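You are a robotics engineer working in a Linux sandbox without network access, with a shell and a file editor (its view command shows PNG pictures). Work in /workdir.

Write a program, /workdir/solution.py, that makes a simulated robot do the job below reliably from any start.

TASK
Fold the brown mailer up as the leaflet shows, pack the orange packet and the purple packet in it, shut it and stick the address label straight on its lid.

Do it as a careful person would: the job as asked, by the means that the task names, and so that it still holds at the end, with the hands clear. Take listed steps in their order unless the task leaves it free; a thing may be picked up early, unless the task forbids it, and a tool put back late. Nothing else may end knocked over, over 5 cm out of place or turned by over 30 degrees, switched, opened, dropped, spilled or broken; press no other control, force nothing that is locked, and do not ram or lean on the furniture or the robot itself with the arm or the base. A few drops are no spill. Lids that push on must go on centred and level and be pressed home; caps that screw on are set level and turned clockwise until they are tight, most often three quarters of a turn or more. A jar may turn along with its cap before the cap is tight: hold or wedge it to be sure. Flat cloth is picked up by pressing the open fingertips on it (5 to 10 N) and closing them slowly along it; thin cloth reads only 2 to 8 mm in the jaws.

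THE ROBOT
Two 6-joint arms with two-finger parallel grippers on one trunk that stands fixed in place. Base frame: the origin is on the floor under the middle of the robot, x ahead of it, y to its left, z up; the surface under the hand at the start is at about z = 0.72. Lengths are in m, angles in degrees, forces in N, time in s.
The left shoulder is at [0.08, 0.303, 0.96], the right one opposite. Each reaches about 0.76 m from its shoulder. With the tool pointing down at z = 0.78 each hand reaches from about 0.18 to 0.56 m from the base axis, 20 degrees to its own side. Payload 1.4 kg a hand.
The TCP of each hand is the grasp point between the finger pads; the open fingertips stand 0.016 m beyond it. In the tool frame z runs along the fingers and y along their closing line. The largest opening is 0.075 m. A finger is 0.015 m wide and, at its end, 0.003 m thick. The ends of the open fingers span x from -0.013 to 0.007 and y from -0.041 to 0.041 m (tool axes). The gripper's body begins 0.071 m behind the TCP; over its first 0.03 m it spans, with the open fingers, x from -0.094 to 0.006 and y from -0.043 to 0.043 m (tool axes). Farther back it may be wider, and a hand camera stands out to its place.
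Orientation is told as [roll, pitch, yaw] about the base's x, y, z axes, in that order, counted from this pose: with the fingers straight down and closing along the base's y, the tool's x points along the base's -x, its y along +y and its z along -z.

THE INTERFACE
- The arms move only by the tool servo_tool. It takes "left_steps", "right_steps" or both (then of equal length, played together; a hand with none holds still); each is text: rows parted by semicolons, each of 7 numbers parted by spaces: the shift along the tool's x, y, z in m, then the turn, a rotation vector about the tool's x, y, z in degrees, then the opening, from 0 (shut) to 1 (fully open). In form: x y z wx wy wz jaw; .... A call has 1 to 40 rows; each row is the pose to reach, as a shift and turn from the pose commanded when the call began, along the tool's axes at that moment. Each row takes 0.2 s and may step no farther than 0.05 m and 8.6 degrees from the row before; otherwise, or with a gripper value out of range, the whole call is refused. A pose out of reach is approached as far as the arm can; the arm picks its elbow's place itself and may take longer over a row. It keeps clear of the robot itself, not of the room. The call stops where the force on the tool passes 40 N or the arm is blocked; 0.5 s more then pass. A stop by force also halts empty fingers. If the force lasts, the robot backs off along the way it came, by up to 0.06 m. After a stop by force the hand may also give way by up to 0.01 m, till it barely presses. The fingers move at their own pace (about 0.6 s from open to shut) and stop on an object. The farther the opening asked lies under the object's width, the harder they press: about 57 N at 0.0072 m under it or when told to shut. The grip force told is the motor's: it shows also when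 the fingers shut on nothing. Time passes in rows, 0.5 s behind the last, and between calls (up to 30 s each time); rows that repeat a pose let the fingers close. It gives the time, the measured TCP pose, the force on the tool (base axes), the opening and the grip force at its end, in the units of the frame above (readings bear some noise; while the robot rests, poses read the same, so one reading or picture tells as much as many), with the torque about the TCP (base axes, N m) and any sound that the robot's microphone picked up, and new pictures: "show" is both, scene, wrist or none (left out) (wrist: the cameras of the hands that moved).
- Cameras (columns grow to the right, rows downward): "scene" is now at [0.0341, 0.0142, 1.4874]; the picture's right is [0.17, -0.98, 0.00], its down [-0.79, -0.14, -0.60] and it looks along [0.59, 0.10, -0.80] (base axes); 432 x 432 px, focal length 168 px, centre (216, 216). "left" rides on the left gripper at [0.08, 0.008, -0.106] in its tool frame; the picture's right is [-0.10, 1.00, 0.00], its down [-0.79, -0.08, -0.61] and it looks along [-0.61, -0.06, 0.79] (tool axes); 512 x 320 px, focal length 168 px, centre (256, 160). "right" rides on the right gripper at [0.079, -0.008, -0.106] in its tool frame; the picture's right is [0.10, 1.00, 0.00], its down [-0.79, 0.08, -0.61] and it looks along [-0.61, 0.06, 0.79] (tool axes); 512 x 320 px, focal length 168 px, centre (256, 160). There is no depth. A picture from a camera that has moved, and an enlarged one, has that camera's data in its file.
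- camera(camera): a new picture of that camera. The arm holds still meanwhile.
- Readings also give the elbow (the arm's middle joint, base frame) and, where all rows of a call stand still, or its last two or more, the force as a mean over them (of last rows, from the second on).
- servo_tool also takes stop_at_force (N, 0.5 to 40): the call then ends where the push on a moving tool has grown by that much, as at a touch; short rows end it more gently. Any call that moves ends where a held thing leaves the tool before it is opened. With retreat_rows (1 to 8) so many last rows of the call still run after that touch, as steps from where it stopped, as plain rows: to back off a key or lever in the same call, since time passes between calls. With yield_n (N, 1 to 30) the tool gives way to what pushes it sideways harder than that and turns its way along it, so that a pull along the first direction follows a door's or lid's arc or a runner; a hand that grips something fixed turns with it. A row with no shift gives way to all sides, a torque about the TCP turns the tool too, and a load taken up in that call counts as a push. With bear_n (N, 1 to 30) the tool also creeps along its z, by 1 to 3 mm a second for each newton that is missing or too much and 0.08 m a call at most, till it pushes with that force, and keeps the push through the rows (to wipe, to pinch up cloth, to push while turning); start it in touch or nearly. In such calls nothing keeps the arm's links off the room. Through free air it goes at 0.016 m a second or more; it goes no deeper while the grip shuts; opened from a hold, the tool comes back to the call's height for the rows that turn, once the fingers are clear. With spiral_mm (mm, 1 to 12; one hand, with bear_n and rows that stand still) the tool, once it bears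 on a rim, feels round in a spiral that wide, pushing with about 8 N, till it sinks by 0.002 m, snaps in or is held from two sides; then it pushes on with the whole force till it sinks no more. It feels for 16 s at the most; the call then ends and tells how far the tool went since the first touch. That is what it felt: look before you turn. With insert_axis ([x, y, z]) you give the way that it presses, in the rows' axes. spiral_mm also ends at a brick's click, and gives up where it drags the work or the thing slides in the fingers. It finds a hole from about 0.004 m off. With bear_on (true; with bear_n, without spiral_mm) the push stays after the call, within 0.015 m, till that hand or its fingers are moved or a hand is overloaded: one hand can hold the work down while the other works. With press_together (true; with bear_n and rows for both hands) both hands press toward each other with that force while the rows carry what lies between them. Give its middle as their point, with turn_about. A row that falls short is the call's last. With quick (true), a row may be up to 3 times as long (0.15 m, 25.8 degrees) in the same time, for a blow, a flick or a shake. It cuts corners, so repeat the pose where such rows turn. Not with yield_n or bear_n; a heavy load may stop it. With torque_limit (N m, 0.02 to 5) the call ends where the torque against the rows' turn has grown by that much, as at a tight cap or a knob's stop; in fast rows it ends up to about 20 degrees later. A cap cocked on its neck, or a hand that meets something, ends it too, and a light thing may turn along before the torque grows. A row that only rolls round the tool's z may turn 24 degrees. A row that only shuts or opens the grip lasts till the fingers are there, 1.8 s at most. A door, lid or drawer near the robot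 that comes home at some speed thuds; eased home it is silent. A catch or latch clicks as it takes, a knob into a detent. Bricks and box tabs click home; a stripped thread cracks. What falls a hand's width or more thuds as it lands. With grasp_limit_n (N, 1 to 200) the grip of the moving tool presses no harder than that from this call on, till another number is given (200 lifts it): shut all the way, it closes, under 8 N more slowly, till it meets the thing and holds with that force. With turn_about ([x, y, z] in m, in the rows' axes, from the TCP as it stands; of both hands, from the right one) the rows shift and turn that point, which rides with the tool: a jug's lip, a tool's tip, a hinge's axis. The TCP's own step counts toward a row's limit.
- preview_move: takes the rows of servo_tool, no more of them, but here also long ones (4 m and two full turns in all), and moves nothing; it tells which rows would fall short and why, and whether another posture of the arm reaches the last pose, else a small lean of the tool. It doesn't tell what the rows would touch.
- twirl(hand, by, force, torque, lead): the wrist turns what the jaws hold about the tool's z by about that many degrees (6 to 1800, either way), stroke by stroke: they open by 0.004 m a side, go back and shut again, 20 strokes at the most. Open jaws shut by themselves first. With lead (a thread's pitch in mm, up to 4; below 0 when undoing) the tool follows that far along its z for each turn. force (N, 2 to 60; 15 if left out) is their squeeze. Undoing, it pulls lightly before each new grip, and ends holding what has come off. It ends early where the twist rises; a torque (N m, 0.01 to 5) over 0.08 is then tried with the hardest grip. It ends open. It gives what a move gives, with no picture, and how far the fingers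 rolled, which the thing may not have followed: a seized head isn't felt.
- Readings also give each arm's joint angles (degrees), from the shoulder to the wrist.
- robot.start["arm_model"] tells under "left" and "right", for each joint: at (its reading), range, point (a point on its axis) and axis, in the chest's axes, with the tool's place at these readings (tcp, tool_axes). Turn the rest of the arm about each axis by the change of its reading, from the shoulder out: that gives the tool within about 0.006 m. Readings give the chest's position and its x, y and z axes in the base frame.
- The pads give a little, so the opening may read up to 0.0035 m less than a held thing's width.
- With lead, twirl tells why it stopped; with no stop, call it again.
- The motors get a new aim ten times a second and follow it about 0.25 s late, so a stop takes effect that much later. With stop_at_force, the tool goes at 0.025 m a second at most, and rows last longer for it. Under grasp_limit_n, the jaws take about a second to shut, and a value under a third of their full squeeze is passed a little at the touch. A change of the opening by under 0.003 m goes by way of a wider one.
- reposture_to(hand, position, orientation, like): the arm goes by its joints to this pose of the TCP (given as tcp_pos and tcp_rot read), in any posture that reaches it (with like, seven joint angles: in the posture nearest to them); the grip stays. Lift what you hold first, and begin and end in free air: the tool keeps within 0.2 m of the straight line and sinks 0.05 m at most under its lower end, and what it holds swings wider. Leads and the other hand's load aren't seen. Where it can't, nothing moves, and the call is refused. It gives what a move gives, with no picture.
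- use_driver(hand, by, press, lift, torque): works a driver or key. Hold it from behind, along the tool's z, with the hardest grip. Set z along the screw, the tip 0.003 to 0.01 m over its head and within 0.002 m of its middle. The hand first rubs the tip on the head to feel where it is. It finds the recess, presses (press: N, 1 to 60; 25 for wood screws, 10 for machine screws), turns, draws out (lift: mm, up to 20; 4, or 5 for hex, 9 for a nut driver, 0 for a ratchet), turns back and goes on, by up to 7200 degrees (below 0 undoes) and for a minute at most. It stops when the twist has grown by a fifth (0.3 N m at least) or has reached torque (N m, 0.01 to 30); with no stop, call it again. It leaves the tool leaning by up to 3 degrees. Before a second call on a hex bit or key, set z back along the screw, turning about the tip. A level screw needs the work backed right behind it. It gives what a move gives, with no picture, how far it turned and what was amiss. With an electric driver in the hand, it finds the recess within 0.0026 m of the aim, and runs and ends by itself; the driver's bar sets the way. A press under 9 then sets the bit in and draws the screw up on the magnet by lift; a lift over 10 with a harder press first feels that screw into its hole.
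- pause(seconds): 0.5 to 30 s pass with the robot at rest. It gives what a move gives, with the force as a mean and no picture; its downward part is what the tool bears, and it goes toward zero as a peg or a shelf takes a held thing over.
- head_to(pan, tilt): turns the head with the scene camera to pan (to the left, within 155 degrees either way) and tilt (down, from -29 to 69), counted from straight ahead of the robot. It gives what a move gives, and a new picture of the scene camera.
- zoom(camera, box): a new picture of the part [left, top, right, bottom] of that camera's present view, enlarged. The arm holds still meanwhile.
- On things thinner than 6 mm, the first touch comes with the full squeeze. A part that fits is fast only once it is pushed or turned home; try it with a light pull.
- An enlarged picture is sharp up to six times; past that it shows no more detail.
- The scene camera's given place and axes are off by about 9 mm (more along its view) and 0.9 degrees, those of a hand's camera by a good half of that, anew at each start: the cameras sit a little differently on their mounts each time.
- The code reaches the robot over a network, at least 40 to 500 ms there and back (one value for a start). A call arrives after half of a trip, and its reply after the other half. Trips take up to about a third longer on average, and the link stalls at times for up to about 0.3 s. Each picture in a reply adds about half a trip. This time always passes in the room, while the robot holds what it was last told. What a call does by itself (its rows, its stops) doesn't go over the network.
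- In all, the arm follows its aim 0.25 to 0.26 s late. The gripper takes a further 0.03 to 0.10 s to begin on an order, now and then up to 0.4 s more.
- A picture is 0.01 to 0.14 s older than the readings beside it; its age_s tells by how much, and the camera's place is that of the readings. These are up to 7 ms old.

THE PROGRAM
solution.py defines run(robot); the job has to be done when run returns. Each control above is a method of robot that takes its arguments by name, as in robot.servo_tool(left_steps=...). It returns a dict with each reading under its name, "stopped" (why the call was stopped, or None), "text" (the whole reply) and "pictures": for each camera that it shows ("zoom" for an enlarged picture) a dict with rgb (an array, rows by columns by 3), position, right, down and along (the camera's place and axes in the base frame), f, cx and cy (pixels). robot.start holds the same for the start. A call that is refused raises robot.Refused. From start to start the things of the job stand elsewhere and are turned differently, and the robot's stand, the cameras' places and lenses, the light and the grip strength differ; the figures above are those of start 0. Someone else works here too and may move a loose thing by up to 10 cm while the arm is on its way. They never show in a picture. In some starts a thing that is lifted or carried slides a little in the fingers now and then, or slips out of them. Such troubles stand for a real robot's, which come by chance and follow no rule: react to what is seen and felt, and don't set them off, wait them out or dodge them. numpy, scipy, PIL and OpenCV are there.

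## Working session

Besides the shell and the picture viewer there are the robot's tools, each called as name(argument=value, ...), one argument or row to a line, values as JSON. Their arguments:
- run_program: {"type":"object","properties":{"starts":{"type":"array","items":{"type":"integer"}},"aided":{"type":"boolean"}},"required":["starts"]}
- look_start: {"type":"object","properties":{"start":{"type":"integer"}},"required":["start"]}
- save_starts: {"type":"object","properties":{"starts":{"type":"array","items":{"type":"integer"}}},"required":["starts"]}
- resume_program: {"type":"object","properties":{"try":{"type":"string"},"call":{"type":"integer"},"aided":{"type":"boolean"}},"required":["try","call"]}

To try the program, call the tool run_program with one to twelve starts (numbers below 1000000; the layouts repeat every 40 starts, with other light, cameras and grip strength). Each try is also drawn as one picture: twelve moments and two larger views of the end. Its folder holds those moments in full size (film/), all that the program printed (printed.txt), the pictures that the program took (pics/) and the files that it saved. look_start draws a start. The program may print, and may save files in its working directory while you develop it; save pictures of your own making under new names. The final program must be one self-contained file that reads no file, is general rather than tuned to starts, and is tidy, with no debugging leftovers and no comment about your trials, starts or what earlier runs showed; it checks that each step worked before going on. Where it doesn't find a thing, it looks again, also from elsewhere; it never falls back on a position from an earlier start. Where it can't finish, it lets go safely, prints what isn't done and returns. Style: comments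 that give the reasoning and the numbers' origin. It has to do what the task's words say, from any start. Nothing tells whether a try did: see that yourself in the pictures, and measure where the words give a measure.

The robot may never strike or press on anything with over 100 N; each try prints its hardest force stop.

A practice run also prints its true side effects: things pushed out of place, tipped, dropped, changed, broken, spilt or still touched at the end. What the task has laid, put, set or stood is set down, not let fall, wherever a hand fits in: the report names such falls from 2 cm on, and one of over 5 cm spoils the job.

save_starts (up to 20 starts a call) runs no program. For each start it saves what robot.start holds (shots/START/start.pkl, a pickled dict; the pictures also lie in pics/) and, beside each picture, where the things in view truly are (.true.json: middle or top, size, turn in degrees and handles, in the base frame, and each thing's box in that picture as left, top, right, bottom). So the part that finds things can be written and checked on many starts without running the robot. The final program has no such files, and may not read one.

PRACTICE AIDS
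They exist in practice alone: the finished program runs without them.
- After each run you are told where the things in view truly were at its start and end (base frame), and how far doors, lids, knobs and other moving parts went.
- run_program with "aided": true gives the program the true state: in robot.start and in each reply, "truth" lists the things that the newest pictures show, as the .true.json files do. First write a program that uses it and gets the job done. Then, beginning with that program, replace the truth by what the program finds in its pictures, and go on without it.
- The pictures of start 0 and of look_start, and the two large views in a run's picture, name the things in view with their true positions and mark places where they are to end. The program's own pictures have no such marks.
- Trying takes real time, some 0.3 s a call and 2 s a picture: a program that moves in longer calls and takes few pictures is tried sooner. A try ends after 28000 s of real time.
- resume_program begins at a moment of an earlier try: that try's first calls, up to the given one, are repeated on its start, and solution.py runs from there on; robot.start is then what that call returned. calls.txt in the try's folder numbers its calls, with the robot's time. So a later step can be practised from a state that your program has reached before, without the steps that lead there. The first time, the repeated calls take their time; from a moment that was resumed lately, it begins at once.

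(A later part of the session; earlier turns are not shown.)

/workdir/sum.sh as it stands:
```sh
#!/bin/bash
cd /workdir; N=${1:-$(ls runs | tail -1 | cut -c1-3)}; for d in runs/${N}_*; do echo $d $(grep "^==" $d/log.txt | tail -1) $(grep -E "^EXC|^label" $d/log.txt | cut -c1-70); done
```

```bash
cd /workdir && cat src/*.py > solution.py && python -m py_compile solution.py && wc solution.py && grep -n -i -E "truth|open\(|pickle|savez|imwrite|start [0-9]|trial|debug" solution.py; sed -n 1,60p solution.py; ./sum.sh 152 | tail -40
```

```text
  2235  15076 115242 solution.py
"""Fold the mailer, pack the two packets, shut it and label it.

The flat blank first serves as the target by which both arms and all cameras are calibrated, and is
then slid to face the robot. The folds follow in the leaflet's order (see STEPS): one hand pins the
mailer while the other bends a crease far enough to allow for its spring. After each step a model of
the 17 panels is fitted to a picture, which tells where the mailer lies and whether the fold has held.

Lengths are in mm, angles in degrees and forces in N. Sizes and colours of things are measured on
pictures of them, and the creases' strength and spring on the card itself. Places on the mailer follow
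from the blank's sizes (CREASES, OUTLINES). The hands' stances are those in which the gripper's body
and its camera clear the standing panels and the other hand, within the joints' ranges.
"""
import re
from contextlib import suppress
from functools import cached_property
from itertools import permutations, product

import cv2
import numpy as np
from scipy.ndimage import gaussian_filter, map_coordinates
from scipy.optimize import least_squares
from scipy.spatial.transform import Rotation

MM = 0.001
TABLE_Z = 720.0                     # from the task's text
WORK_MIDDLE, WORK_REACH = np.array([(470, 0), (310, 590)])      # the part of the table that is searched
HANDS = ("left", "right")
X, Y, Z = np.eye(3)


class Failed(Exception):
    """A step could not be done, even after looking and trying again."""


def attempts(count, complaint):
    """For loops that are left once their step has worked: running out of tries is a failure."""
    yield from range(count)
    raise Failed(complaint)


# ---------------------------------------------------------------- geometry

def sin(degrees):
    return np.sin(np.radians(degrees))


def cos(degrees):
    return np.cos(np.radians(degrees))


def atan2(y, x):
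    return np.degrees(np.arctan2(y, x))


def wrap(degrees, period=360):
    return (degrees + period / 2) % period - period / 2


def unit(v):
    v = np.asarray(v, float)
runs/152_start289 == 20 END call 553 t1180 box [396 -18] -66 label [18.4 -0.5] -1.0 {'name': 'address label', 'centre': [0.413, -0.
runs/152_start290 == 20 END call 581 t1251 box [398 -14] -67 label [18.8 0.4] 0.0 {'name': 'address label', 'centre': [0.409, -0.0
runs/152_start292 == 20 END call 566 t1288 box [396 -13] -67 label [19.7 0.7] 2.0 {'name': 'address label', 'centre': [0.409, -0.0
runs/152_start293 == 20 END call 518 t1091 box [397 -22] -68 label [19.7 -0. ] 0.0 {'name': 'address label', 'centre': [0.392, -0.0
runs/152_start299 == 20 END call 609 t1355 box [412 -19] -62 label [19.7 0.8] -0.0 {'name': 'address label', 'centre': [0.432, -0.
runs/152_start306 == 20 END call 584 t1213 box [395 -23] -69 label [17.6 4. ] 2.0 {'name': 'address label', 'centre': [0.4, -0.037
runs/152_start308 == 20 END call 472 t1137 box [397 -21] -66 label [18.4 -0.5] -1.0 {'name': 'address label', 'centre': [0.412, -0.
runs/152_start314 == 20 END call 592 t1199 box [399 -24] -63 label [18.4 0.1] -1.0 {'name': 'address label', 'centre': [0.403, -0.
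runs/152_start316 == 20 END call 487 t1032 box [397 -14] -64 label [17.9 0.8] -1.0 {'name': 'address label', 'centre': [0.408, -0.
runs/152_start320 == 20 END call 542 t1116 box [399 -15] -64 label [18.8 -2.2] -0.0 {'name': 'address label', 'centre': [0.408, -0.
runs/152_start326 == 20 END call 603 t1410 box [398 -15] -66 label [21. 0.5] -1.0 {'name': 'address label', 'centre': [0.409, -0.
runs/152_start337 == 20 END call 519 t1041 box [398 -18] -65 label [19.6 2.6] 1.0 {'name': 'address label', 'centre': [0.407, -0.0
```

run_program(
  starts=[414,455,498,521,562,603,644,685,727,768,811,856],
  aided=false,
)

```text
start 414: the program ran to its end; ended at 1021 s after 470 calls; force stops 1, the hardest at 40 N; side effects: none; picture: runs/153_start414/film.png
truly, at the start (base frame, m): brown mailer middle [0.465, 0.026, 0.721], turned -77.0 degrees; orange packet middle [0.438, 0.325, 0.728], turned -102.0 degrees; brown mailer inside top [0.469, 0.026, 0.723], turned -77.0 degrees; purple packet middle [0.619, 0.279, 0.728], turned 6.0 degrees; address label middle [0.515, -0.308, 0.795], turned -69.0 degrees; brown mailer right front ear middle [0.411, -0.092, 0.721], turned to -0.0 degrees (shut 90.0, open 0.0); brown mailer front wall middle [0.387, 0.008, 0.721], turned to 0.0 degrees (shut 90.0, open 0.0); brown mailer left inner wall middle [0.428, 0.194, 0.721], turned to 0.0 degrees (shut 90.0, open 0.0); brown mailer left front ear middle [0.366, 0.109, 0.721], turned to -0.0 degrees (shut 90.0, open 0.0); brown mailer right outer wall middle [0.489, -0.083, 0.721], turned to -0.0 degrees (shut 90.0, open 0.0); brown mailer left wall top middle [0.435, 0.164, 0.721], turned to 0.0 degrees (shut 90.0, open 0.0); brown mailer right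 wall top middle [0.496, -0.113, 0.721], turned to 0.0 degrees (shut 90.0, open 0.0); brown mailer left outer wall middle [0.441, 0.134, 0.721], turned to -0.0 degrees (shut 90.0, open 0.0); brown mailer right inner wall middle [0.502, -0.142, 0.721], turned to 0.0 degrees (shut 90.0, open 0.0); brown mailer left back ear middle [0.52, 0.143, 0.721], turned to 0.0 degrees (shut 90.0, open 0.0); brown mailer right back ear middle [0.564, -0.058, 0.721], turned to 0.0 degrees (shut 90.0, open 0.0)
truly, at the end (base frame, m): brown mailer middle [0.398, -0.016, 0.721], turned -68.0 degrees; purple packet middle [0.395, -0.018, 0.747], turned -68.0 degrees; address label middle [0.408, -0.034, 0.776], turned -68.0 degrees; pin cap middle [0.38, 0.585, 0.738], turned -47.0 degrees; die spring middle [0.36, -0.634, 0.73], turned -90.0 degrees; axle cap middle [0.445, 0.584, 0.742], turned 81.0 degrees; wooden hub middle [0.39, 0.665, 0.746], turned -118.0 degrees; side guide middle [0.45, -0.61, 0.728], turned -90.0 degrees; die spring middle [0.36, -0.686, 0.73], turned -90.0 degrees; side guide middle [0.45, -0.66, 0.728], turned -90.0 degrees; bobbin cradle middle [0.465, 0.63, 0.73], turned -90.0 degrees; die spring middle [0.36, -0.738, 0.73], turned -90.0 degrees; paper bobbin middle [0.52, 0.66, 0.777], turned -118.0 degrees; label feeder middle [0.56, -0.291, 0.757], turned -69.0 degrees; pressure bar middle [0.455, -0.72, 0.726], turned -90.0 degrees; feed block middle [0.555, -0.625, 0.738], turned -90.0 degrees
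truly, parts that move: brown mailer right front ear turns from 90 (shut) to 0 (open) degrees: -0 at the start, -37.1 to 151.7 on the way, 89.4 at the end; brown mailer front wall turns from 90 (shut) to 0 (open) degrees: 0 at the start, 0 to 148.9 on the way, 87.5 at the end; brown mailer left inner wall turns from 90 (shut) to 0 (open) degrees: 0 at the start, -3.6 to 104.7 on the way, 98.6 at the end; brown mailer left front ear turns from 90 (shut) to 0 (open) degrees: -0 at the start, -37.1 to 161.7 on the way, 89.4 at the end; brown mailer right outer wall turns from 90 (shut) to 0 (open) degrees: -0 at the start, -0.3 to 90.5 on the way, 89.5 at the end; brown mailer left wall top turns from 90 (shut) to 0 (open) degrees: 0 at the start, -0.3 to 81.1 on the way, 80.5 at the end; brown mailer right wall top turns from 90 (shut) to 0 (open) degrees: 0 at the start, -0.6 to 87.5 on the way, 81.1 at the end; brown mailer left outer wall turns from 90 (shut) to 0 (open) degrees: -0 at the start, -0.1 to 91.1 on the way, 89.5 at the end

start 455: the program ran to its end; ended at 1084 s after 510 calls; force stops 0; side effects: none; picture: runs/153_start455/film.png
truly, at the start (base frame, m): brown mailer middle [0.384, 0.036, 0.721], turned -71.0 degrees; orange packet middle [0.352, 0.317, 0.728], turned -67.0 degrees; brown mailer inside top [0.388, 0.037, 0.723], turned -71.0 degrees; purple packet middle [0.449, 0.335, 0.728], turned 91.0 degrees; address label middle [0.383, -0.289, 0.795], turned -116.0 degrees; side guide middle [0.4, -0.56, 0.728], turned -90.0 degrees; die spring middle [0.31, -0.584, 0.73], turned -90.0 degrees; label feeder middle [0.426, -0.31, 0.757], turned -116.0 degrees; side guide middle [0.4, -0.61, 0.728], turned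 -90.0 degrees; feed block middle [0.505, -0.575, 0.738], turned -90.0 degrees; die spring middle [0.31, -0.636, 0.73], turned -90.0 degrees; pressure bar middle [0.405, -0.67, 0.726], turned -90.0 degrees; brown mailer left wall top middle [0.339, 0.17, 0.721], turned to 0.0 degrees (shut 90.0, open 0.0); brown mailer left inner wall middle [0.33, 0.199, 0.721], turned to 0.0 degrees (shut 90.0, open 0.0); brown mailer left front ear middle [0.277, 0.108, 0.721], turned to -0.0 degrees (shut 90.0, open 0.0); brown mailer left outer wall middle [0.349, 0.141, 0.721], turned to -0.0 degrees (shut 90.0, open 0.0)
truly, at the end (base frame, m): brown mailer middle [0.401, -0.026, 0.721], turned -68.0 degrees; purple packet middle [0.4, -0.031, 0.747], turned -68.0 degrees; address label middle [0.408, -0.043, 0.776], turned -69.0 degrees; die spring middle [0.31, -0.584, 0.73], turned -90.0 degrees; die spring middle [0.31, -0.636, 0.73], turned -90.0 degrees; side guide middle [0.4, -0.56, 0.728], turned -90.0 degrees; pin cap middle [0.33, 0.635, 0.738], turned -47.0 degrees; label feeder middle [0.426, -0.31, 0.757], turned -116.0 degrees; side guide middle [0.4, -0.61, 0.728], turned -90.0 degrees; axle cap middle [0.395, 0.634, 0.742], turned 81.0 degrees; die spring middle [0.31, -0.688, 0.73], turned -90.0 degrees; wooden hub middle [0.34, 0.715, 0.746], turned -118.0 degrees; pressure bar middle [0.405, -0.67, 0.726], turned -90.0 degrees; feed block middle [0.505, -0.575, 0.738], turned -90.0 degrees; die spring middle [0.31, -0.74, 0.73], turned -90.0 degrees; bobbin cradle middle [0.415, 0.68, 0.73], turned -90.0 degrees
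truly, parts that move: brown mailer left wall top turns from 90 (shut) to 0 (open) degrees: 0 at the start, -0.2 to 89.3 on the way, 80.9 at the end; brown mailer left inner wall turns from 90 (shut) to 0 (open) degrees: 0 at the start, -5.5 to 100.1 on the way, 98.2 at the end; brown mailer left front ear turns from 90 (shut) to 0 (open) degrees: -0 at the start, -27.9 to 158.2 on the way, 89.4 at the end; brown mailer left outer wall turns from 90 (shut) to 0 (open) degrees: -0 at the start, -0 to 90.9 on the way, 89.5 at the end; brown mailer back wall turns from 90 (shut) to 0 (open) degrees: -0 at the start, -0.1 to 141.7 on the way, 87.7 at the end; brown mailer left back ear turns from 90 (shut) to 0 (open) degrees: 0 at the start, -11.6 to 147.1 on the way, 89.4 at the end; brown mailer front wall turns from 90 (shut) to 0 (open) degrees: 0 at the start, 0 to 146.9 on the way, 87.3 at the end; brown mailer lid turns from 90 (shut) to 0 (open) degrees: -0 at the start, -5.7 to 95 on the way, 94.9 at the end

start 498: the program ran to its end; ended at 1145 s after 543 calls; force stops 0; side effects: none; picture: runs/153_start498/film.png
truly, at the start (base frame, m): brown mailer middle [0.363, -0.038, 0.721], turned -59.0 degrees; orange packet middle [0.452, 0.246, 0.728], turned 162.0 degrees; brown mailer inside top [0.367, -0.036, 0.723], turned -59.0 degrees; purple packet middle [0.609, 0.259, 0.728], turned 72.0 degrees; address label middle [0.343, -0.341, 0.795], turned -67.0 degrees; brown mailer right front ear middle [0.349, -0.167, 0.721], turned to -0.0 degrees (shut 90.0, open 0.0); brown mailer right outer wall middle [0.421, -0.133, 0.721], turned to -0.0 degrees (shut 90.0, open 0.0); brown mailer right wall top middle [0.437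, -0.159, 0.721], turned to 0.0 degrees (shut 90.0, open 0.0); brown mailer front wall middle [0.295, -0.08, 0.721], turned to 0.0 degrees (shut 90.0, open 0.0); brown mailer right inner wall middle [0.453, -0.185, 0.721], turned to 0.0 degrees (shut 90.0, open 0.0); brown mailer right back ear middle [0.484, -0.085, 0.721], turned to 0.0 degrees (shut 90.0, open 0.0); label feeder middle [0.387, -0.322, 0.757], turned -67.0 degrees; brown mailer back wall middle [0.432, 0.003, 0.721], turned to -0.0 degrees (shut 90.0, open 0.0); brown mailer left inner wall middle [0.274, 0.109, 0.721], turned to 0.0 degrees (shut 90.0, open 0.0); brown mailer left wall top middle [0.29, 0.083, 0.721], turned to 0.0 degrees (shut 90.0, open 0.0); brown mailer left front ear middle [0.243, 0.009, 0.721], turned to -0.0 degrees (shut 90.0, open 0.0)
truly, at the end (base frame, m): brown mailer middle [0.397, -0.026, 0.721], turned -67.0 degrees; purple packet middle [0.398, -0.032, 0.747], turned -68.0 degrees; address label middle [0.403, -0.044, 0.776], turned -68.0 degrees; pin cap middle [0.33, 0.585, 0.738], turned -47.0 degrees; label feeder middle [0.387, -0.322, 0.757], turned -67.0 degrees; axle cap middle [0.395, 0.584, 0.742], turned 81.0 degrees; die spring middle [0.31, -0.634, 0.73], turned -90.0 degrees; wooden hub middle [0.34, 0.665, 0.746], turned -118.0 degrees; side guide middle [0.4, -0.61, 0.728], turned -90.0 degrees; die spring middle [0.31, -0.686, 0.73], turned -90.0 degrees; bobbin cradle middle [0.415, 0.63, 0.73], turned -90.0 degrees; side guide middle [0.4, -0.66, 0.728], turned -90.0 degrees; paper bobbin middle [0.47, 0.66, 0.777], turned -118.0 degrees; die spring middle [0.31, -0.738, 0.73], turned -90.0 degrees; feed block middle [0.505, -0.625, 0.738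], turned -90.0 degrees; pressure bar middle [0.405, -0.72, 0.726], turned -90.0 degrees
truly, parts that move: brown mailer right front ear turns from 90 (shut) to 0 (open) degrees: -0 at the start, -29.2 to 153.4 on the way, 89.4 at the end; brown mailer right outer wall turns from 90 (shut) to 0 (open) degrees: -0 at the start, -0.3 to 90.5 on the way, 89.5 at the end; brown mailer right wall top turns from 90 (shut) to 0 (open) degrees: 0 at the start, -0.6 to 98.8 on the way, 82 at the end; brown mailer front wall turns from 90 (shut) to 0 (open) degrees: 0 at the start, 0 to 147.2 on the way, 86.2 at the end; brown mailer right inner wall turns from 90 (shut) to 0 (open) degrees: 0 at the start, -2.5 to 100.9 on the way, 97.2 at the end; brown mailer right back ear turns from 90 (shut) to 0 (open) degrees: 0 at the start, -23.8 to 148.1 on the way, 89.4 at the end; brown mailer back wall turns from 90 (shut) to 0 (open) degrees: -0 at the start, -0.1 to 146.5 on the way, 88.8 at the end; brown mailer left inner wall turns from 90 (shut) to 0 (open) degrees: 0 at the start, -5.1 to 100.1 on the way, 92.8 at the end

start 521: the program ran to its end; ended at 1292 s after 556 calls; force stops 0; side effects: none; picture: runs/153_start521/film.png
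truly, at the start (base frame, m): brown mailer middle [0.414, -0.024, 0.721], turned -91.0 degrees; orange packet middle [0.505, 0.259, 0.728], turned 54.0 degrees; brown mailer inside top [0.418, -0.024, 0.723], turned -91.0 degrees; purple packet middle [0.601, 0.2, 0.728], turned 85.0 degrees; address label middle [0.459, -0.368, 0.795], turned -84.0 degrees; pin cap middle [0.38, 0.535, 0.738], turned -47.0 degrees; wooden hub middle [0.39, 0.615, 0.746], turned -118.0 degrees; brown mailer right inner wall middle [0.411, -0.196, 0.721], turned to 0.0 degrees (shut 90.0, open 0.0); brown mailer right wall top middle [0.412, -0.166, 0.721], turned to 0.0 degrees (shut 90.0, open 0.0); axle cap middle [0.445, 0.534, 0.742], turned 81.0 degrees; brown mailer right outer wall middle [0.412, -0.135, 0.721], turned to -0.0 degrees (shut 90.0, open 0.0); brown mailer right front ear middle [0.333, -0.125, 0.721], turned to -0.0 degrees (shut 90.0, open 0.0); brown mailer right back ear middle [0.491, -0.128, 0.721], turned to 0.0 degrees (shut 90.0, open 0.0); bobbin cradle middle [0.465, 0.58, 0.73], turned -90.0 degrees; paper bobbin middle [0.52, 0.61, 0.777], turned -118.0 degrees; brown mailer front wall middle [0.334, -0.023, 0.721], turned to 0.0 degrees (shut 90.0, open 0.0)
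truly, at the end (base frame, m): brown mailer middle [0.402, -0.017, 0.721], turned -65.0 degrees; orange packet middle [0.404, -0.021, 0.731], turned -68.0 degrees; purple packet middle [0.4, -0.022, 0.747], turned 113.0 degrees; address label middle [0.412, -0.034, 0.776], turned -64.0 degrees; wooden hub middle [0.39, 0.615, 0.746], turned -118.0 degrees; axle cap middle [0.445, 0.534, 0.742], turned 81.0 degrees; label feeder middle [0.507, -0.363, 0.757], turned -84.0 degrees; die spring middle [0.36, -0.684, 0.73], turned -90.0 degrees; bobbin cradle middle [0.465, 0.58, 0.73], turned -90.0 degrees; paper bobbin middle [0.52, 0.61, 0.777], turned -118.0 degrees; side guide middle [0.45, -0.66, 0.728], turned -90.0 degrees; die spring middle [0.36, -0.736, 0.73], turned -90.0 degrees; side guide middle [0.45, -0.71, 0.728], turned -90.0 degrees; die spring middle [0.36, -0.788, 0.73], turned -90.0 degrees; brown mailer right front ear middle [0.407, -0.103, 0.749], turned to 89.4 degrees (shut 90.0, open 0.0); feed block middle [0.555, -0.675, 0.738], turned -90.0 degrees
truly, parts that move: brown mailer right inner wall turns from 90 (shut) to 0 (open) degrees: 0 at the start, -2.3 to 100.4 on the way, 96.2 at the end; brown mailer right wall top turns from 90 (shut) to 0 (open) degrees: 0 at the start, -0.5 to 92.1 on the way, 83 at the end; brown mailer right outer wall turns from 90 (shut) to 0 (open) degrees: -0 at the start, -0.8 to 90.5 on the way, 89.5 at the end; brown mailer right front ear turns from 90 (shut) to 0 (open) degrees: -0 at the start, -27.9 to 148.5 on the way, 89.4 at the end; brown mailer right back ear turns from 90 (shut) to 0 (open) degrees: 0 at the start, -11.8 to 152.6 on the way, 89.4 at the end; brown mailer front wall turns from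 90 (shut) to 0 (open) degrees: 0 at the start, 0 to 146.6 on the way, 86 at the end; brown mailer left inner wall turns from 90 (shut) to 0 (open) degrees: 0 at the start, -3.1 to 100.2 on the way, 98.5 at the end; brown mailer left front ear turns from 90 (shut) to 0 (open) degrees: -0 at the start, -27.9 to 155.1 on the way, 89.4 at the end

start 562: the program ran to its end; ended at 1237 s after 512 calls; force stops 0; side effects: none; picture: runs/153_start562/film.png
truly, at the start (base frame, m): brown mailer middle [0.384, -0.038, 0.721], turned 55.0 degrees; orange packet middle [0.4, 0.294, 0.728], turned 25.0 degrees; brown mailer inside top [0.381, -0.035, 0.723], turned 55.0 degrees; purple packet middle [0.611, 0.237, 0.728], turned -175.0 degrees; address label middle [0.361, -0.4, 0.795], turned -65.0 degrees; brown mailer right lid wing middle [0.306, 0.129, 0.721], turned to 0.0 degrees (shut 90.0, open 0.0); brown mailer right back ear middle [0.378, 0.092, 0.721], turned to 0.0 degrees (shut 90.0, open 0.0); brown mailer right inner wall middle [0.482, 0.104, 0.721], turned to 0.0 degrees (shut 90.0, open 0.0); brown mailer right wall top middle [0.465, 0.079, 0.721], turned to 0.0 degrees (shut 90.0, open 0.0); brown mailer lid middle [0.254, 0.053, 0.721], turned to -0.0 degrees (shut 90.0, open 0.0); brown mailer right outer wall middle [0.448, 0.054, 0.721], turned to -0.0 degrees (shut 90.0, open 0.0); brown mailer left outer wall middle [0.321, -0.129, 0.721], turned to -0.0 degrees (shut 90.0, open 0.0); brown mailer left wall top middle [0.304, -0.154, 0.721], turned to 0.0 degrees (shut 90.0, open 0.0); brown mailer left back ear middle [0.261, -0.077, 0.721], turned to 0.0 degrees (shut 90.0, open 0.0); brown mailer left inner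 wall middle [0.286, -0.179, 0.721], turned to 0.0 degrees (shut 90.0, open 0.0); brown mailer tuck flap middle [0.193, 0.095, 0.721], turned to -0.0 degrees (shut 90.0, open 0.0)
truly, at the end (base frame, m): brown mailer middle [0.404, -0.022, 0.721], turned -68.0 degrees; purple packet middle [0.405, -0.027, 0.747], turned 112.0 degrees; address label middle [0.413, -0.04, 0.776], turned -68.0 degrees; pin cap middle [0.33, 0.485, 0.738], turned -47.0 degrees; wooden hub middle [0.34, 0.565, 0.746], turned -118.0 degrees; axle cap middle [0.395, 0.484, 0.742], turned 81.0 degrees; label feeder middle [0.405, -0.38, 0.757], turned -65.0 degrees; bobbin cradle middle [0.415, 0.53, 0.73], turned -90.0 degrees; paper bobbin middle [0.47, 0.56, 0.777], turned -118.0 degrees; die spring middle [0.31, -0.734, 0.73], turned -90.0 degrees; side guide middle [0.4, -0.71, 0.728], turned -90.0 degrees; die spring middle [0.31, -0.786, 0.73], turned -90.0 degrees; side guide middle [0.4, -0.76, 0.728], turned -90.0 degrees; brown mailer right front ear middle [0.406, -0.108, 0.748], turned to 89.4 degrees (shut 90.0, open 0.0); feed block middle [0.505, -0.725, 0.738], turned -90.0 degrees
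truly, parts that move: brown mailer right lid wing turns from 90 (shut) to 0 (open) degrees: 0 at the start, 0 to 162.7 on the way, 93.8 at the end; brown mailer right back ear turns from 90 (shut) to 0 (open) degrees: 0 at the start, -22.3 to 156.6 on the way, 89.5 at the end; brown mailer right inner wall turns from 90 (shut) to 0 (open) degrees: 0 at the start, -3.3 to 97.5 on the way, 92.7 at the end; brown mailer right wall top turns from 90 (shut) to 0 (open) degrees: 0 at the start, -0.5 to 98.8 on the way, 86.5 at the end; brown mailer lid turns from 90 (shut) to 0 (open) degrees: -0 at the start, -5 to 92.2 on the way, 92.1 at the end; brown mailer right outer wall turns from 90 (shut) to 0 (open) degrees: -0 at the start, -0.4 to 90.5 on the way, 89.5 at the end; brown mailer left outer wall turns from 90 (shut) to 0 (open) degrees: -0 at the start, -0 to 90.9 on the way, 89.6 at the end; brown mailer left wall top turns from 90 (shut) to 0 (open) degrees: 0 at the start, -0.4 to 98.6 on the way, 80.7 at the end

start 603: the program ran to its end; ended at 1320 s after 604 calls; force stops 2, the hardest at 44 N; side effects: none; picture: runs/153_start603/film.png
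truly, at the start (base frame, m): brown mailer middle [0.45, -0.208, 0.721], turned 12.0 degrees; orange packet middle [0.48, 0.285, 0.728], turned 177.0 degrees; brown mailer inside top [0.449, -0.204, 0.723], turned 12.0 degrees; purple packet middle [0.553, 0.083, 0.728], turned 143.0 degrees; address label middle [0.468, -0.42, 0.795], turned -90.0 degrees; brown mailer tuck flap middle [0.403, 0.02, 0.721], turned to -0.0 degrees (shut 90.0, open 0.0); brown mailer left inner wall middle [0.281, -0.243, 0.721], turned to 0.0 degrees (shut 90.0, open 0.0); brown mailer left wall top middle [0.311, -0.237, 0.721], turned to 0.0 degrees (shut 90.0, open 0.0); brown mailer left outer wall middle [0.341, -0.231, 0.721], turned to -0.0 degrees (shut 90.0, open 0.0); brown mailer left front ear middle [0.365, -0.306, 0.721], turned to -0.0 degrees (shut 90.0, open 0.0); brown mailer left lid wing middle [0.328, -0.071, 0.721], turned to 0.0 degrees (shut 90.0, open 0.0); brown mailer left back ear middle [0.333, -0.152, 0.721], turned to 0.0 degrees (shut 90.0, open 0.0); brown mailer lid middle [0.418, -0.053, 0.721], turned to -0.0 degrees (shut 90.0, open 0.0); brown mailer front wall middle [0.466, -0.286, 0.721], turned to 0.0 degrees (shut 90.0, open 0.0); brown mailer right lid wing middle [0.508, -0.034, 0.721], turned to 0.0 degrees (shut 90.0, open 0.0); brown mailer back wall middle [0.434, -0.129, 0.721], turned to -0.0 degrees (shut 90.0, open 0.0)
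truly, at the end (base frame, m): brown mailer middle [0.399, -0.019, 0.721], turned -68.0 degrees; purple packet middle [0.402, -0.028, 0.747], turned 113.0 degrees; address label middle [0.406, -0.037, 0.776], turned -68.0 degrees; wooden hub middle [0.34, 0.565, 0.746], turned -118.0 degrees; axle cap middle [0.395, 0.484, 0.742], turned 81.0 degrees; bobbin cradle middle [0.415, 0.53, 0.73], turned -90.0 degrees; paper bobbin middle [0.47, 0.56, 0.777], turned -118.0 degrees; label feeder middle [0.516, -0.42, 0.757], turned -90.0 degrees; die spring middle [0.31, -0.734, 0.73], turned -90.0 degrees; side guide middle [0.4, -0.71, 0.728], turned -90.0 degrees; die spring middle [0.31, -0.786, 0.73], turned -90.0 degrees; side guide middle [0.4, -0.76, 0.728], turned -90.0 degrees; brown mailer right front ear middle [0.4, -0.105, 0.749], turned to 89.4 degrees (shut 90.0, open 0.0); feed block middle [0.505, -0.725, 0.738], turned -90.0 degrees; brown mailer right wall top middle [0.429, -0.093, 0.777], turned to 83.4 degrees (shut 90.0, open 0.0)
truly, parts that move: brown mailer tuck flap turns from 90 (shut) to 0 (open) degrees: -0 at the start, -1.5 to 127 on the way, 84.2 at the end; brown mailer left inner wall turns from 90 (shut) to 0 (open) degrees: 0 at the start, -5.4 to 108.8 on the way, 95.3 at the end; brown mailer left wall top turns from 90 (shut) to 0 (open) degrees: 0 at the start, -0.5 to 97.9 on the way, 83.9 at the end; brown mailer left outer wall turns from 90 (shut) to 0 (open) degrees: -0 at the start, -0.1 to 90.9 on the way, 89.5 at the end; brown mailer left front ear turns from 90 (shut) to 0 (open) degrees: -0 at the start, -26.9 to 156.1 on the way, 89.4 at the end; brown mailer left lid wing turns from 90 (shut) to 0 (open) degrees: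 0 at the start, -0.1 to 163.2 on the way, 92.8 at the end; brown mailer left back ear turns from 90 (shut) to 0 (open) degrees: 0 at the start, -23.7 to 146.4 on the way, 89.4 at the end; brown mailer lid turns from 90 (shut) to 0 (open) degrees: -0 at the start, -4.2 to 94.8 on the way, 94.8 at the end

start 644: the program ran to its end; ended at 1120 s after 524 calls; force stops 0; side effects: none; picture: runs/153_start644/film.png
truly, at the start (base frame, m): brown mailer middle [0.482, 0.138, 0.721], turned 153.0 degrees; orange packet middle [0.371, 0.377, 0.728], turned -80.0 degrees; brown mailer inside top [0.48, 0.135, 0.723], turned 153.0 degrees; purple packet middle [0.54, 0.371, 0.728], turned 140.0 degrees; address label middle [0.551, -0.284, 0.795], turned -58.0 degrees; brown mailer right lid wing middle [0.328, 0.039, 0.721], turned to 0.0 degrees (shut 90.0, open 0.0); brown mailer tuck flap middle [0.375, -0.069, 0.721], turned to -0.0 degrees (shut 90.0, open 0.0); brown mailer lid middle [0.41, -0.003, 0.721], turned to -0.0 degrees (shut 90.0, open 0.0); brown mailer right back ear middle [0.355, 0.115, 0.721], turned to 0.0 degrees (shut 90.0, open 0.0); brown mailer right inner wall middle [0.329, 0.217, 0.721], turned to 0.0 degrees (shut 90.0, open 0.0); brown mailer back wall middle [0.445, 0.067, 0.721], turned to -0.0 degrees (shut 90.0, open 0.0); brown mailer right wall top middle [0.356, 0.203, 0.721], turned to 0.0 degrees (shut 90.0, open 0.0); brown mailer right outer wall middle [0.384, 0.189, 0.721], turned to -0.0 degrees (shut 90.0, open 0.0); brown mailer right front ear middle [0.427, 0.255, 0.721], turned to -0.0 degrees (shut 90.0, open 0.0); brown mailer left lid wing middle [0.491, -0.045, 0.721], turned to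 0.0 degrees (shut 90.0, open 0.0); brown mailer left back ear middle [0.538, 0.021, 0.721], turned to 0.0 degrees (shut 90.0, open 0.0)
truly, at the end (base frame, m): brown mailer middle [0.394, -0.016, 0.721], turned -67.0 degrees; orange packet middle [0.395, -0.018, 0.731], turned 111.0 degrees; purple packet middle [0.392, -0.018, 0.747], turned 112.0 degrees; address label middle [0.4, -0.035, 0.776], turned -68.0 degrees; die spring middle [0.36, -0.584, 0.73], turned -90.0 degrees; die spring middle [0.36, -0.636, 0.73], turned -90.0 degrees; pin cap middle [0.38, 0.635, 0.738], turned -47.0 degrees; side guide middle [0.45, -0.56, 0.728], turned -90.0 degrees; side guide middle [0.45, -0.61, 0.728], turned -90.0 degrees; die spring middle [0.36, -0.688, 0.73], turned -90.0 degrees; axle cap middle [0.445, 0.634, 0.742], turned 81.0 degrees; pressure bar middle [0.455, -0.67, 0.726], turned -90.0 degrees; die spring middle [0.36, -0.74, 0.73], turned -90.0 degrees; bobbin cradle middle [0.465, 0.68, 0.73], turned -90.0 degrees; feed block middle [0.555, -0.575, 0.738], turned -90.0 degrees; pressure bar middle [0.455, -0.73, 0.726], turned -90.0 degrees
truly, parts that move: brown mailer right lid wing turns from 90 (shut) to 0 (open) degrees: 0 at the start, -0.1 to 159.9 on the way, 92.9 at the end; brown mailer tuck flap turns from 90 (shut) to 0 (open) degrees: -0 at the start, -0.7 to 122.5 on the way, 86.9 at the end; brown mailer lid turns from 90 (shut) to 0 (open) degrees: -0 at the start, -4.2 to 92.5 on the way, 92.4 at the end; brown mailer right back ear turns from 90 (shut) to 0 (open) degrees: 0 at the start, -27.8 to 151.8 on the way, 89.4 at the end; brown mailer right inner wall turns from 90 (shut) to 0 (open) degrees: 0 at the start, -3.2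 to 99.7 on the way, 95.4 at the end; brown mailer back wall turns from 90 (shut) to 0 (open) degrees: -0 at the start, -0.1 to 148.2 on the way, 90.2 at the end; brown mailer right wall top turns from 90 (shut) to 0 (open) degrees: 0 at the start, -0.6 to 98.9 on the way, 83.8 at the end; brown mailer right outer wall turns from 90 (shut) to 0 (open) degrees: -0 at the start, -0.2 to 90.5 on the way, 89.5 at the end

start 685: the program ran to its end; ended at 999 s after 452 calls; force stops 2, the hardest at 40 N; side effects: none; picture: runs/153_start685/film.png
truly, at the start (base frame, m): brown mailer middle [0.425, 0.038, 0.721], turned -88.0 degrees; orange packet middle [0.342, 0.403, 0.728], turned 167.0 degrees; brown mailer inside top [0.429, 0.038, 0.723], turned -88.0 degrees; purple packet middle [0.547, 0.32, 0.728], turned 10.0 degrees; address label middle [0.346, -0.329, 0.795], turned -65.0 degrees; brown mailer right front ear middle [0.35, -0.067, 0.721], turned to -0.0 degrees (shut 90.0, open 0.0); brown mailer front wall middle [0.346, 0.036, 0.721], turned to 0.0 degrees (shut 90.0, open 0.0); brown mailer right outer wall middle [0.429, -0.073, 0.721], turned to -0.0 degrees (shut 90.0, open 0.0); brown mailer right wall top middle [0.43, -0.104, 0.721], turned to 0.0 degrees (shut 90.0, open 0.0); brown mailer right inner wall middle [0.431, -0.134, 0.721], turned to 0.0 degrees (shut 90.0, open 0.0); brown mailer left front ear middle [0.343, 0.138, 0.721], turned to -0.0 degrees (shut 90.0, open 0.0); brown mailer left inner wall middle [0.42, 0.21, 0.721], turned to 0.0 degrees (shut 90.0, open 0.0); brown mailer left wall top middle [0.421, 0.18, 0.721], turned to 0.0 degrees (shut 90.0, open 0.0); brown mailer right back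 ear middle [0.507, -0.062, 0.721], turned to 0.0 degrees (shut 90.0, open 0.0); brown mailer left outer wall middle [0.422, 0.149, 0.721], turned to -0.0 degrees (shut 90.0, open 0.0); brown mailer back wall middle [0.505, 0.041, 0.721], turned to -0.0 degrees (shut 90.0, open 0.0)
truly, at the end (base frame, m): brown mailer middle [0.401, -0.005, 0.721], turned -63.0 degrees; purple packet middle [0.402, -0.008, 0.747], turned -63.0 degrees; address label middle [0.413, -0.021, 0.776], turned -64.0 degrees; die spring middle [0.31, -0.584, 0.73], turned -90.0 degrees; label feeder middle [0.389, -0.309, 0.757], turned -65.0 degrees; side guide middle [0.4, -0.56, 0.728], turned -90.0 degrees; die spring middle [0.31, -0.636, 0.73], turned -90.0 degrees; side guide middle [0.4, -0.61, 0.728], turned -90.0 degrees; axle cap middle [0.395, 0.634, 0.742], turned 81.0 degrees; die spring middle [0.31, -0.688, 0.73], turned -90.0 degrees; pressure bar middle [0.405, -0.67, 0.726], turned -90.0 degrees; feed block middle [0.505, -0.575, 0.738], turned -90.0 degrees; bobbin cradle middle [0.415, 0.68, 0.73], turned -90.0 degrees; die spring middle [0.31, -0.74, 0.73], turned -90.0 degrees; paper bobbin middle [0.47, 0.71, 0.777], turned -118.0 degrees; pressure bar middle [0.405, -0.73, 0.726], turned -90.0 degrees
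truly, parts that move: brown mailer right front ear turns from 90 (shut) to 0 (open) degrees: -0 at the start, -27.9 to 153 on the way, 89.4 at the end; brown mailer front wall turns from 90 (shut) to 0 (open) degrees: 0 at the start, 0 to 146.6 on the way, 85.3 at the end; brown mailer right outer wall turns from 90 (shut) to 0 (open) degrees: -0 at the start, -0.6 to 90.5 on the way, 89.5 at the end; brown mailer right wall top turns from 90 (shut) to 0 (open) degrees: 0 at the start, -0.5 to 98.7 on the way, 82 at the end; brown mailer right inner wall turns from 90 (shut) to 0 (open) degrees: 0 at the start, -3.2 to 109 on the way, 97.2 at the end; brown mailer left front ear turns from 90 (shut) to 0 (open) degrees: -0 at the start, -27.9 to 155.3 on the way, 89.4 at the end; brown mailer left inner wall turns from 90 (shut) to 0 (open) degrees: 0 at the start, -4.9 to 100.6 on the way, 96.7 at the end; brown mailer left wall top turns from 90 (shut) to 0 (open) degrees: 0 at the start, -0.7 to 98.3 on the way, 82.5 at the end

start 727: the program ran to its end; ended at 1231 s after 616 calls; force stops 3, the hardest at 45 N; side effects: none; picture: runs/153_start727/film.png
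truly, at the start (base frame, m): brown mailer middle [0.349, -0.099, 0.721], turned -102.0 degrees; orange packet middle [0.34, 0.253, 0.728], turned -144.0 degrees; brown mailer inside top [0.353, -0.1, 0.723], turned -102.0 degrees; purple packet middle [0.603, 0.149, 0.728], turned 100.0 degrees; address label middle [0.411, -0.373, 0.795], turned -103.0 degrees; brown mailer left inner wall middle [0.385, 0.069, 0.721], turned to 0.0 degrees (shut 90.0, open 0.0); brown mailer right front ear middle [0.251, -0.183, 0.721], turned to -0.0 degrees (shut 90.0, open 0.0); brown mailer right outer wall middle [0.326, -0.207, 0.721], turned to -0.0 degrees (shut 90.0, open 0.0); brown mailer left wall top middle [0.379, 0.04, 0.721], turned to 0.0 degrees (shut 90.0, open 0.0); brown mailer left front ear middle [0.294, 0.018, 0.721], turned to -0.0 degrees (shut 90.0, open 0.0); brown mailer right wall top middle [0.319, -0.238, 0.721], turned to 0.0 degrees (shut 90.0, open 0.0); brown mailer front wall middle [0.271, -0.082, 0.721], turned to 0.0 degrees (shut 90.0, open 0.0); brown mailer left outer wall middle [0.373, 0.01, 0.721], turned to -0.0 degrees (shut 90.0, open 0.0); brown mailer right inner wall middle [0.313, -0.267, 0.721], turned to 0.0 degrees (shut 90.0, open 0.0); brown mailer right back ear middle [0.405, -0.216, 0.721], turned to 0.0 degrees (shut 90.0, open 0.0); brown mailer back wall middle [0.428, -0.116, 0.721], turned to -0.0 degrees (shut 90.0, open 0.0)
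truly, at the end (base frame, m): brown mailer middle [0.4, -0.025, 0.721], turned -66.0 degrees; purple packet middle [0.402, -0.031, 0.747], turned 114.0 degrees; address label middle [0.411, -0.042, 0.776], turned -66.0 degrees; axle cap middle [0.345, 0.534, 0.742], turned 81.0 degrees; wooden hub middle [0.29, 0.615, 0.746], turned -118.0 degrees; bobbin cradle middle [0.365, 0.58, 0.73], turned -90.0 degrees; paper bobbin middle [0.42, 0.61, 0.777], turned -118.0 degrees; label feeder middle [0.458, -0.384, 0.757], turned -103.0 degrees; die spring middle [0.26, -0.684, 0.73], turned -90.0 degrees; side guide middle [0.35, -0.66, 0.728], turned -90.0 degrees; side guide middle [0.35, -0.71, 0.728], turned -90.0 degrees; die spring middle [0.26, -0.736, 0.73], turned -90.0 degrees; feed block middle [0.455, -0.675, 0.738], turned -90.0 degrees; die spring middle [0.26, -0.788, 0.73], turned -90.0 degrees; pressure bar middle [0.355, -0.77, 0.726], turned -90.0 degrees; brown mailer right front ear middle [0.404, -0.111, 0.749], turned to 89.4 degrees (shut 90.0, open 0.0)
truly, parts that move: brown mailer left inner wall turns from 90 (shut) to 0 (open) degrees: 0 at the start, -2.8 to 99.9 on the way, 94.5 at the end; brown mailer right front ear turns from 90 (shut) to 0 (open) degrees: -0 at the start, -30.8 to 152.3 on the way, 89.4 at the end; brown mailer right outer wall turns from 90 (shut) to 0 (open) degrees: -0 at the start, -0.2 to 90.6 on the way, 89.4 at the end; brown mailer left wall top turns from 90 (shut) to 0 (open) degrees: 0 at the start, -0.3 to 98.4 on the way, 84.7 at the end; brown mailer left front ear turns from 90 (shut) to 0 (open) degrees: -0 at the start, -30.8 to 156.3 on the way, 89.4 at the end; brown mailer right wall top turns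 from 90 (shut) to 0 (open) degrees: 0 at the start, -0.8 to 98.3 on the way, 88.9 at the end; brown mailer front wall turns from 90 (shut) to 0 (open) degrees: 0 at the start, 0 to 147.5 on the way, 85.9 at the end; brown mailer left outer wall turns from 90 (shut) to 0 (open) degrees: -0 at the start, -0.1 to 90.9 on the way, 89.5 at the end

start 768: the program ran to its end; ended at 1150 s after 466 calls; force stops 1, the hardest at 40 N; side effects: none; picture: runs/153_start768/film.png
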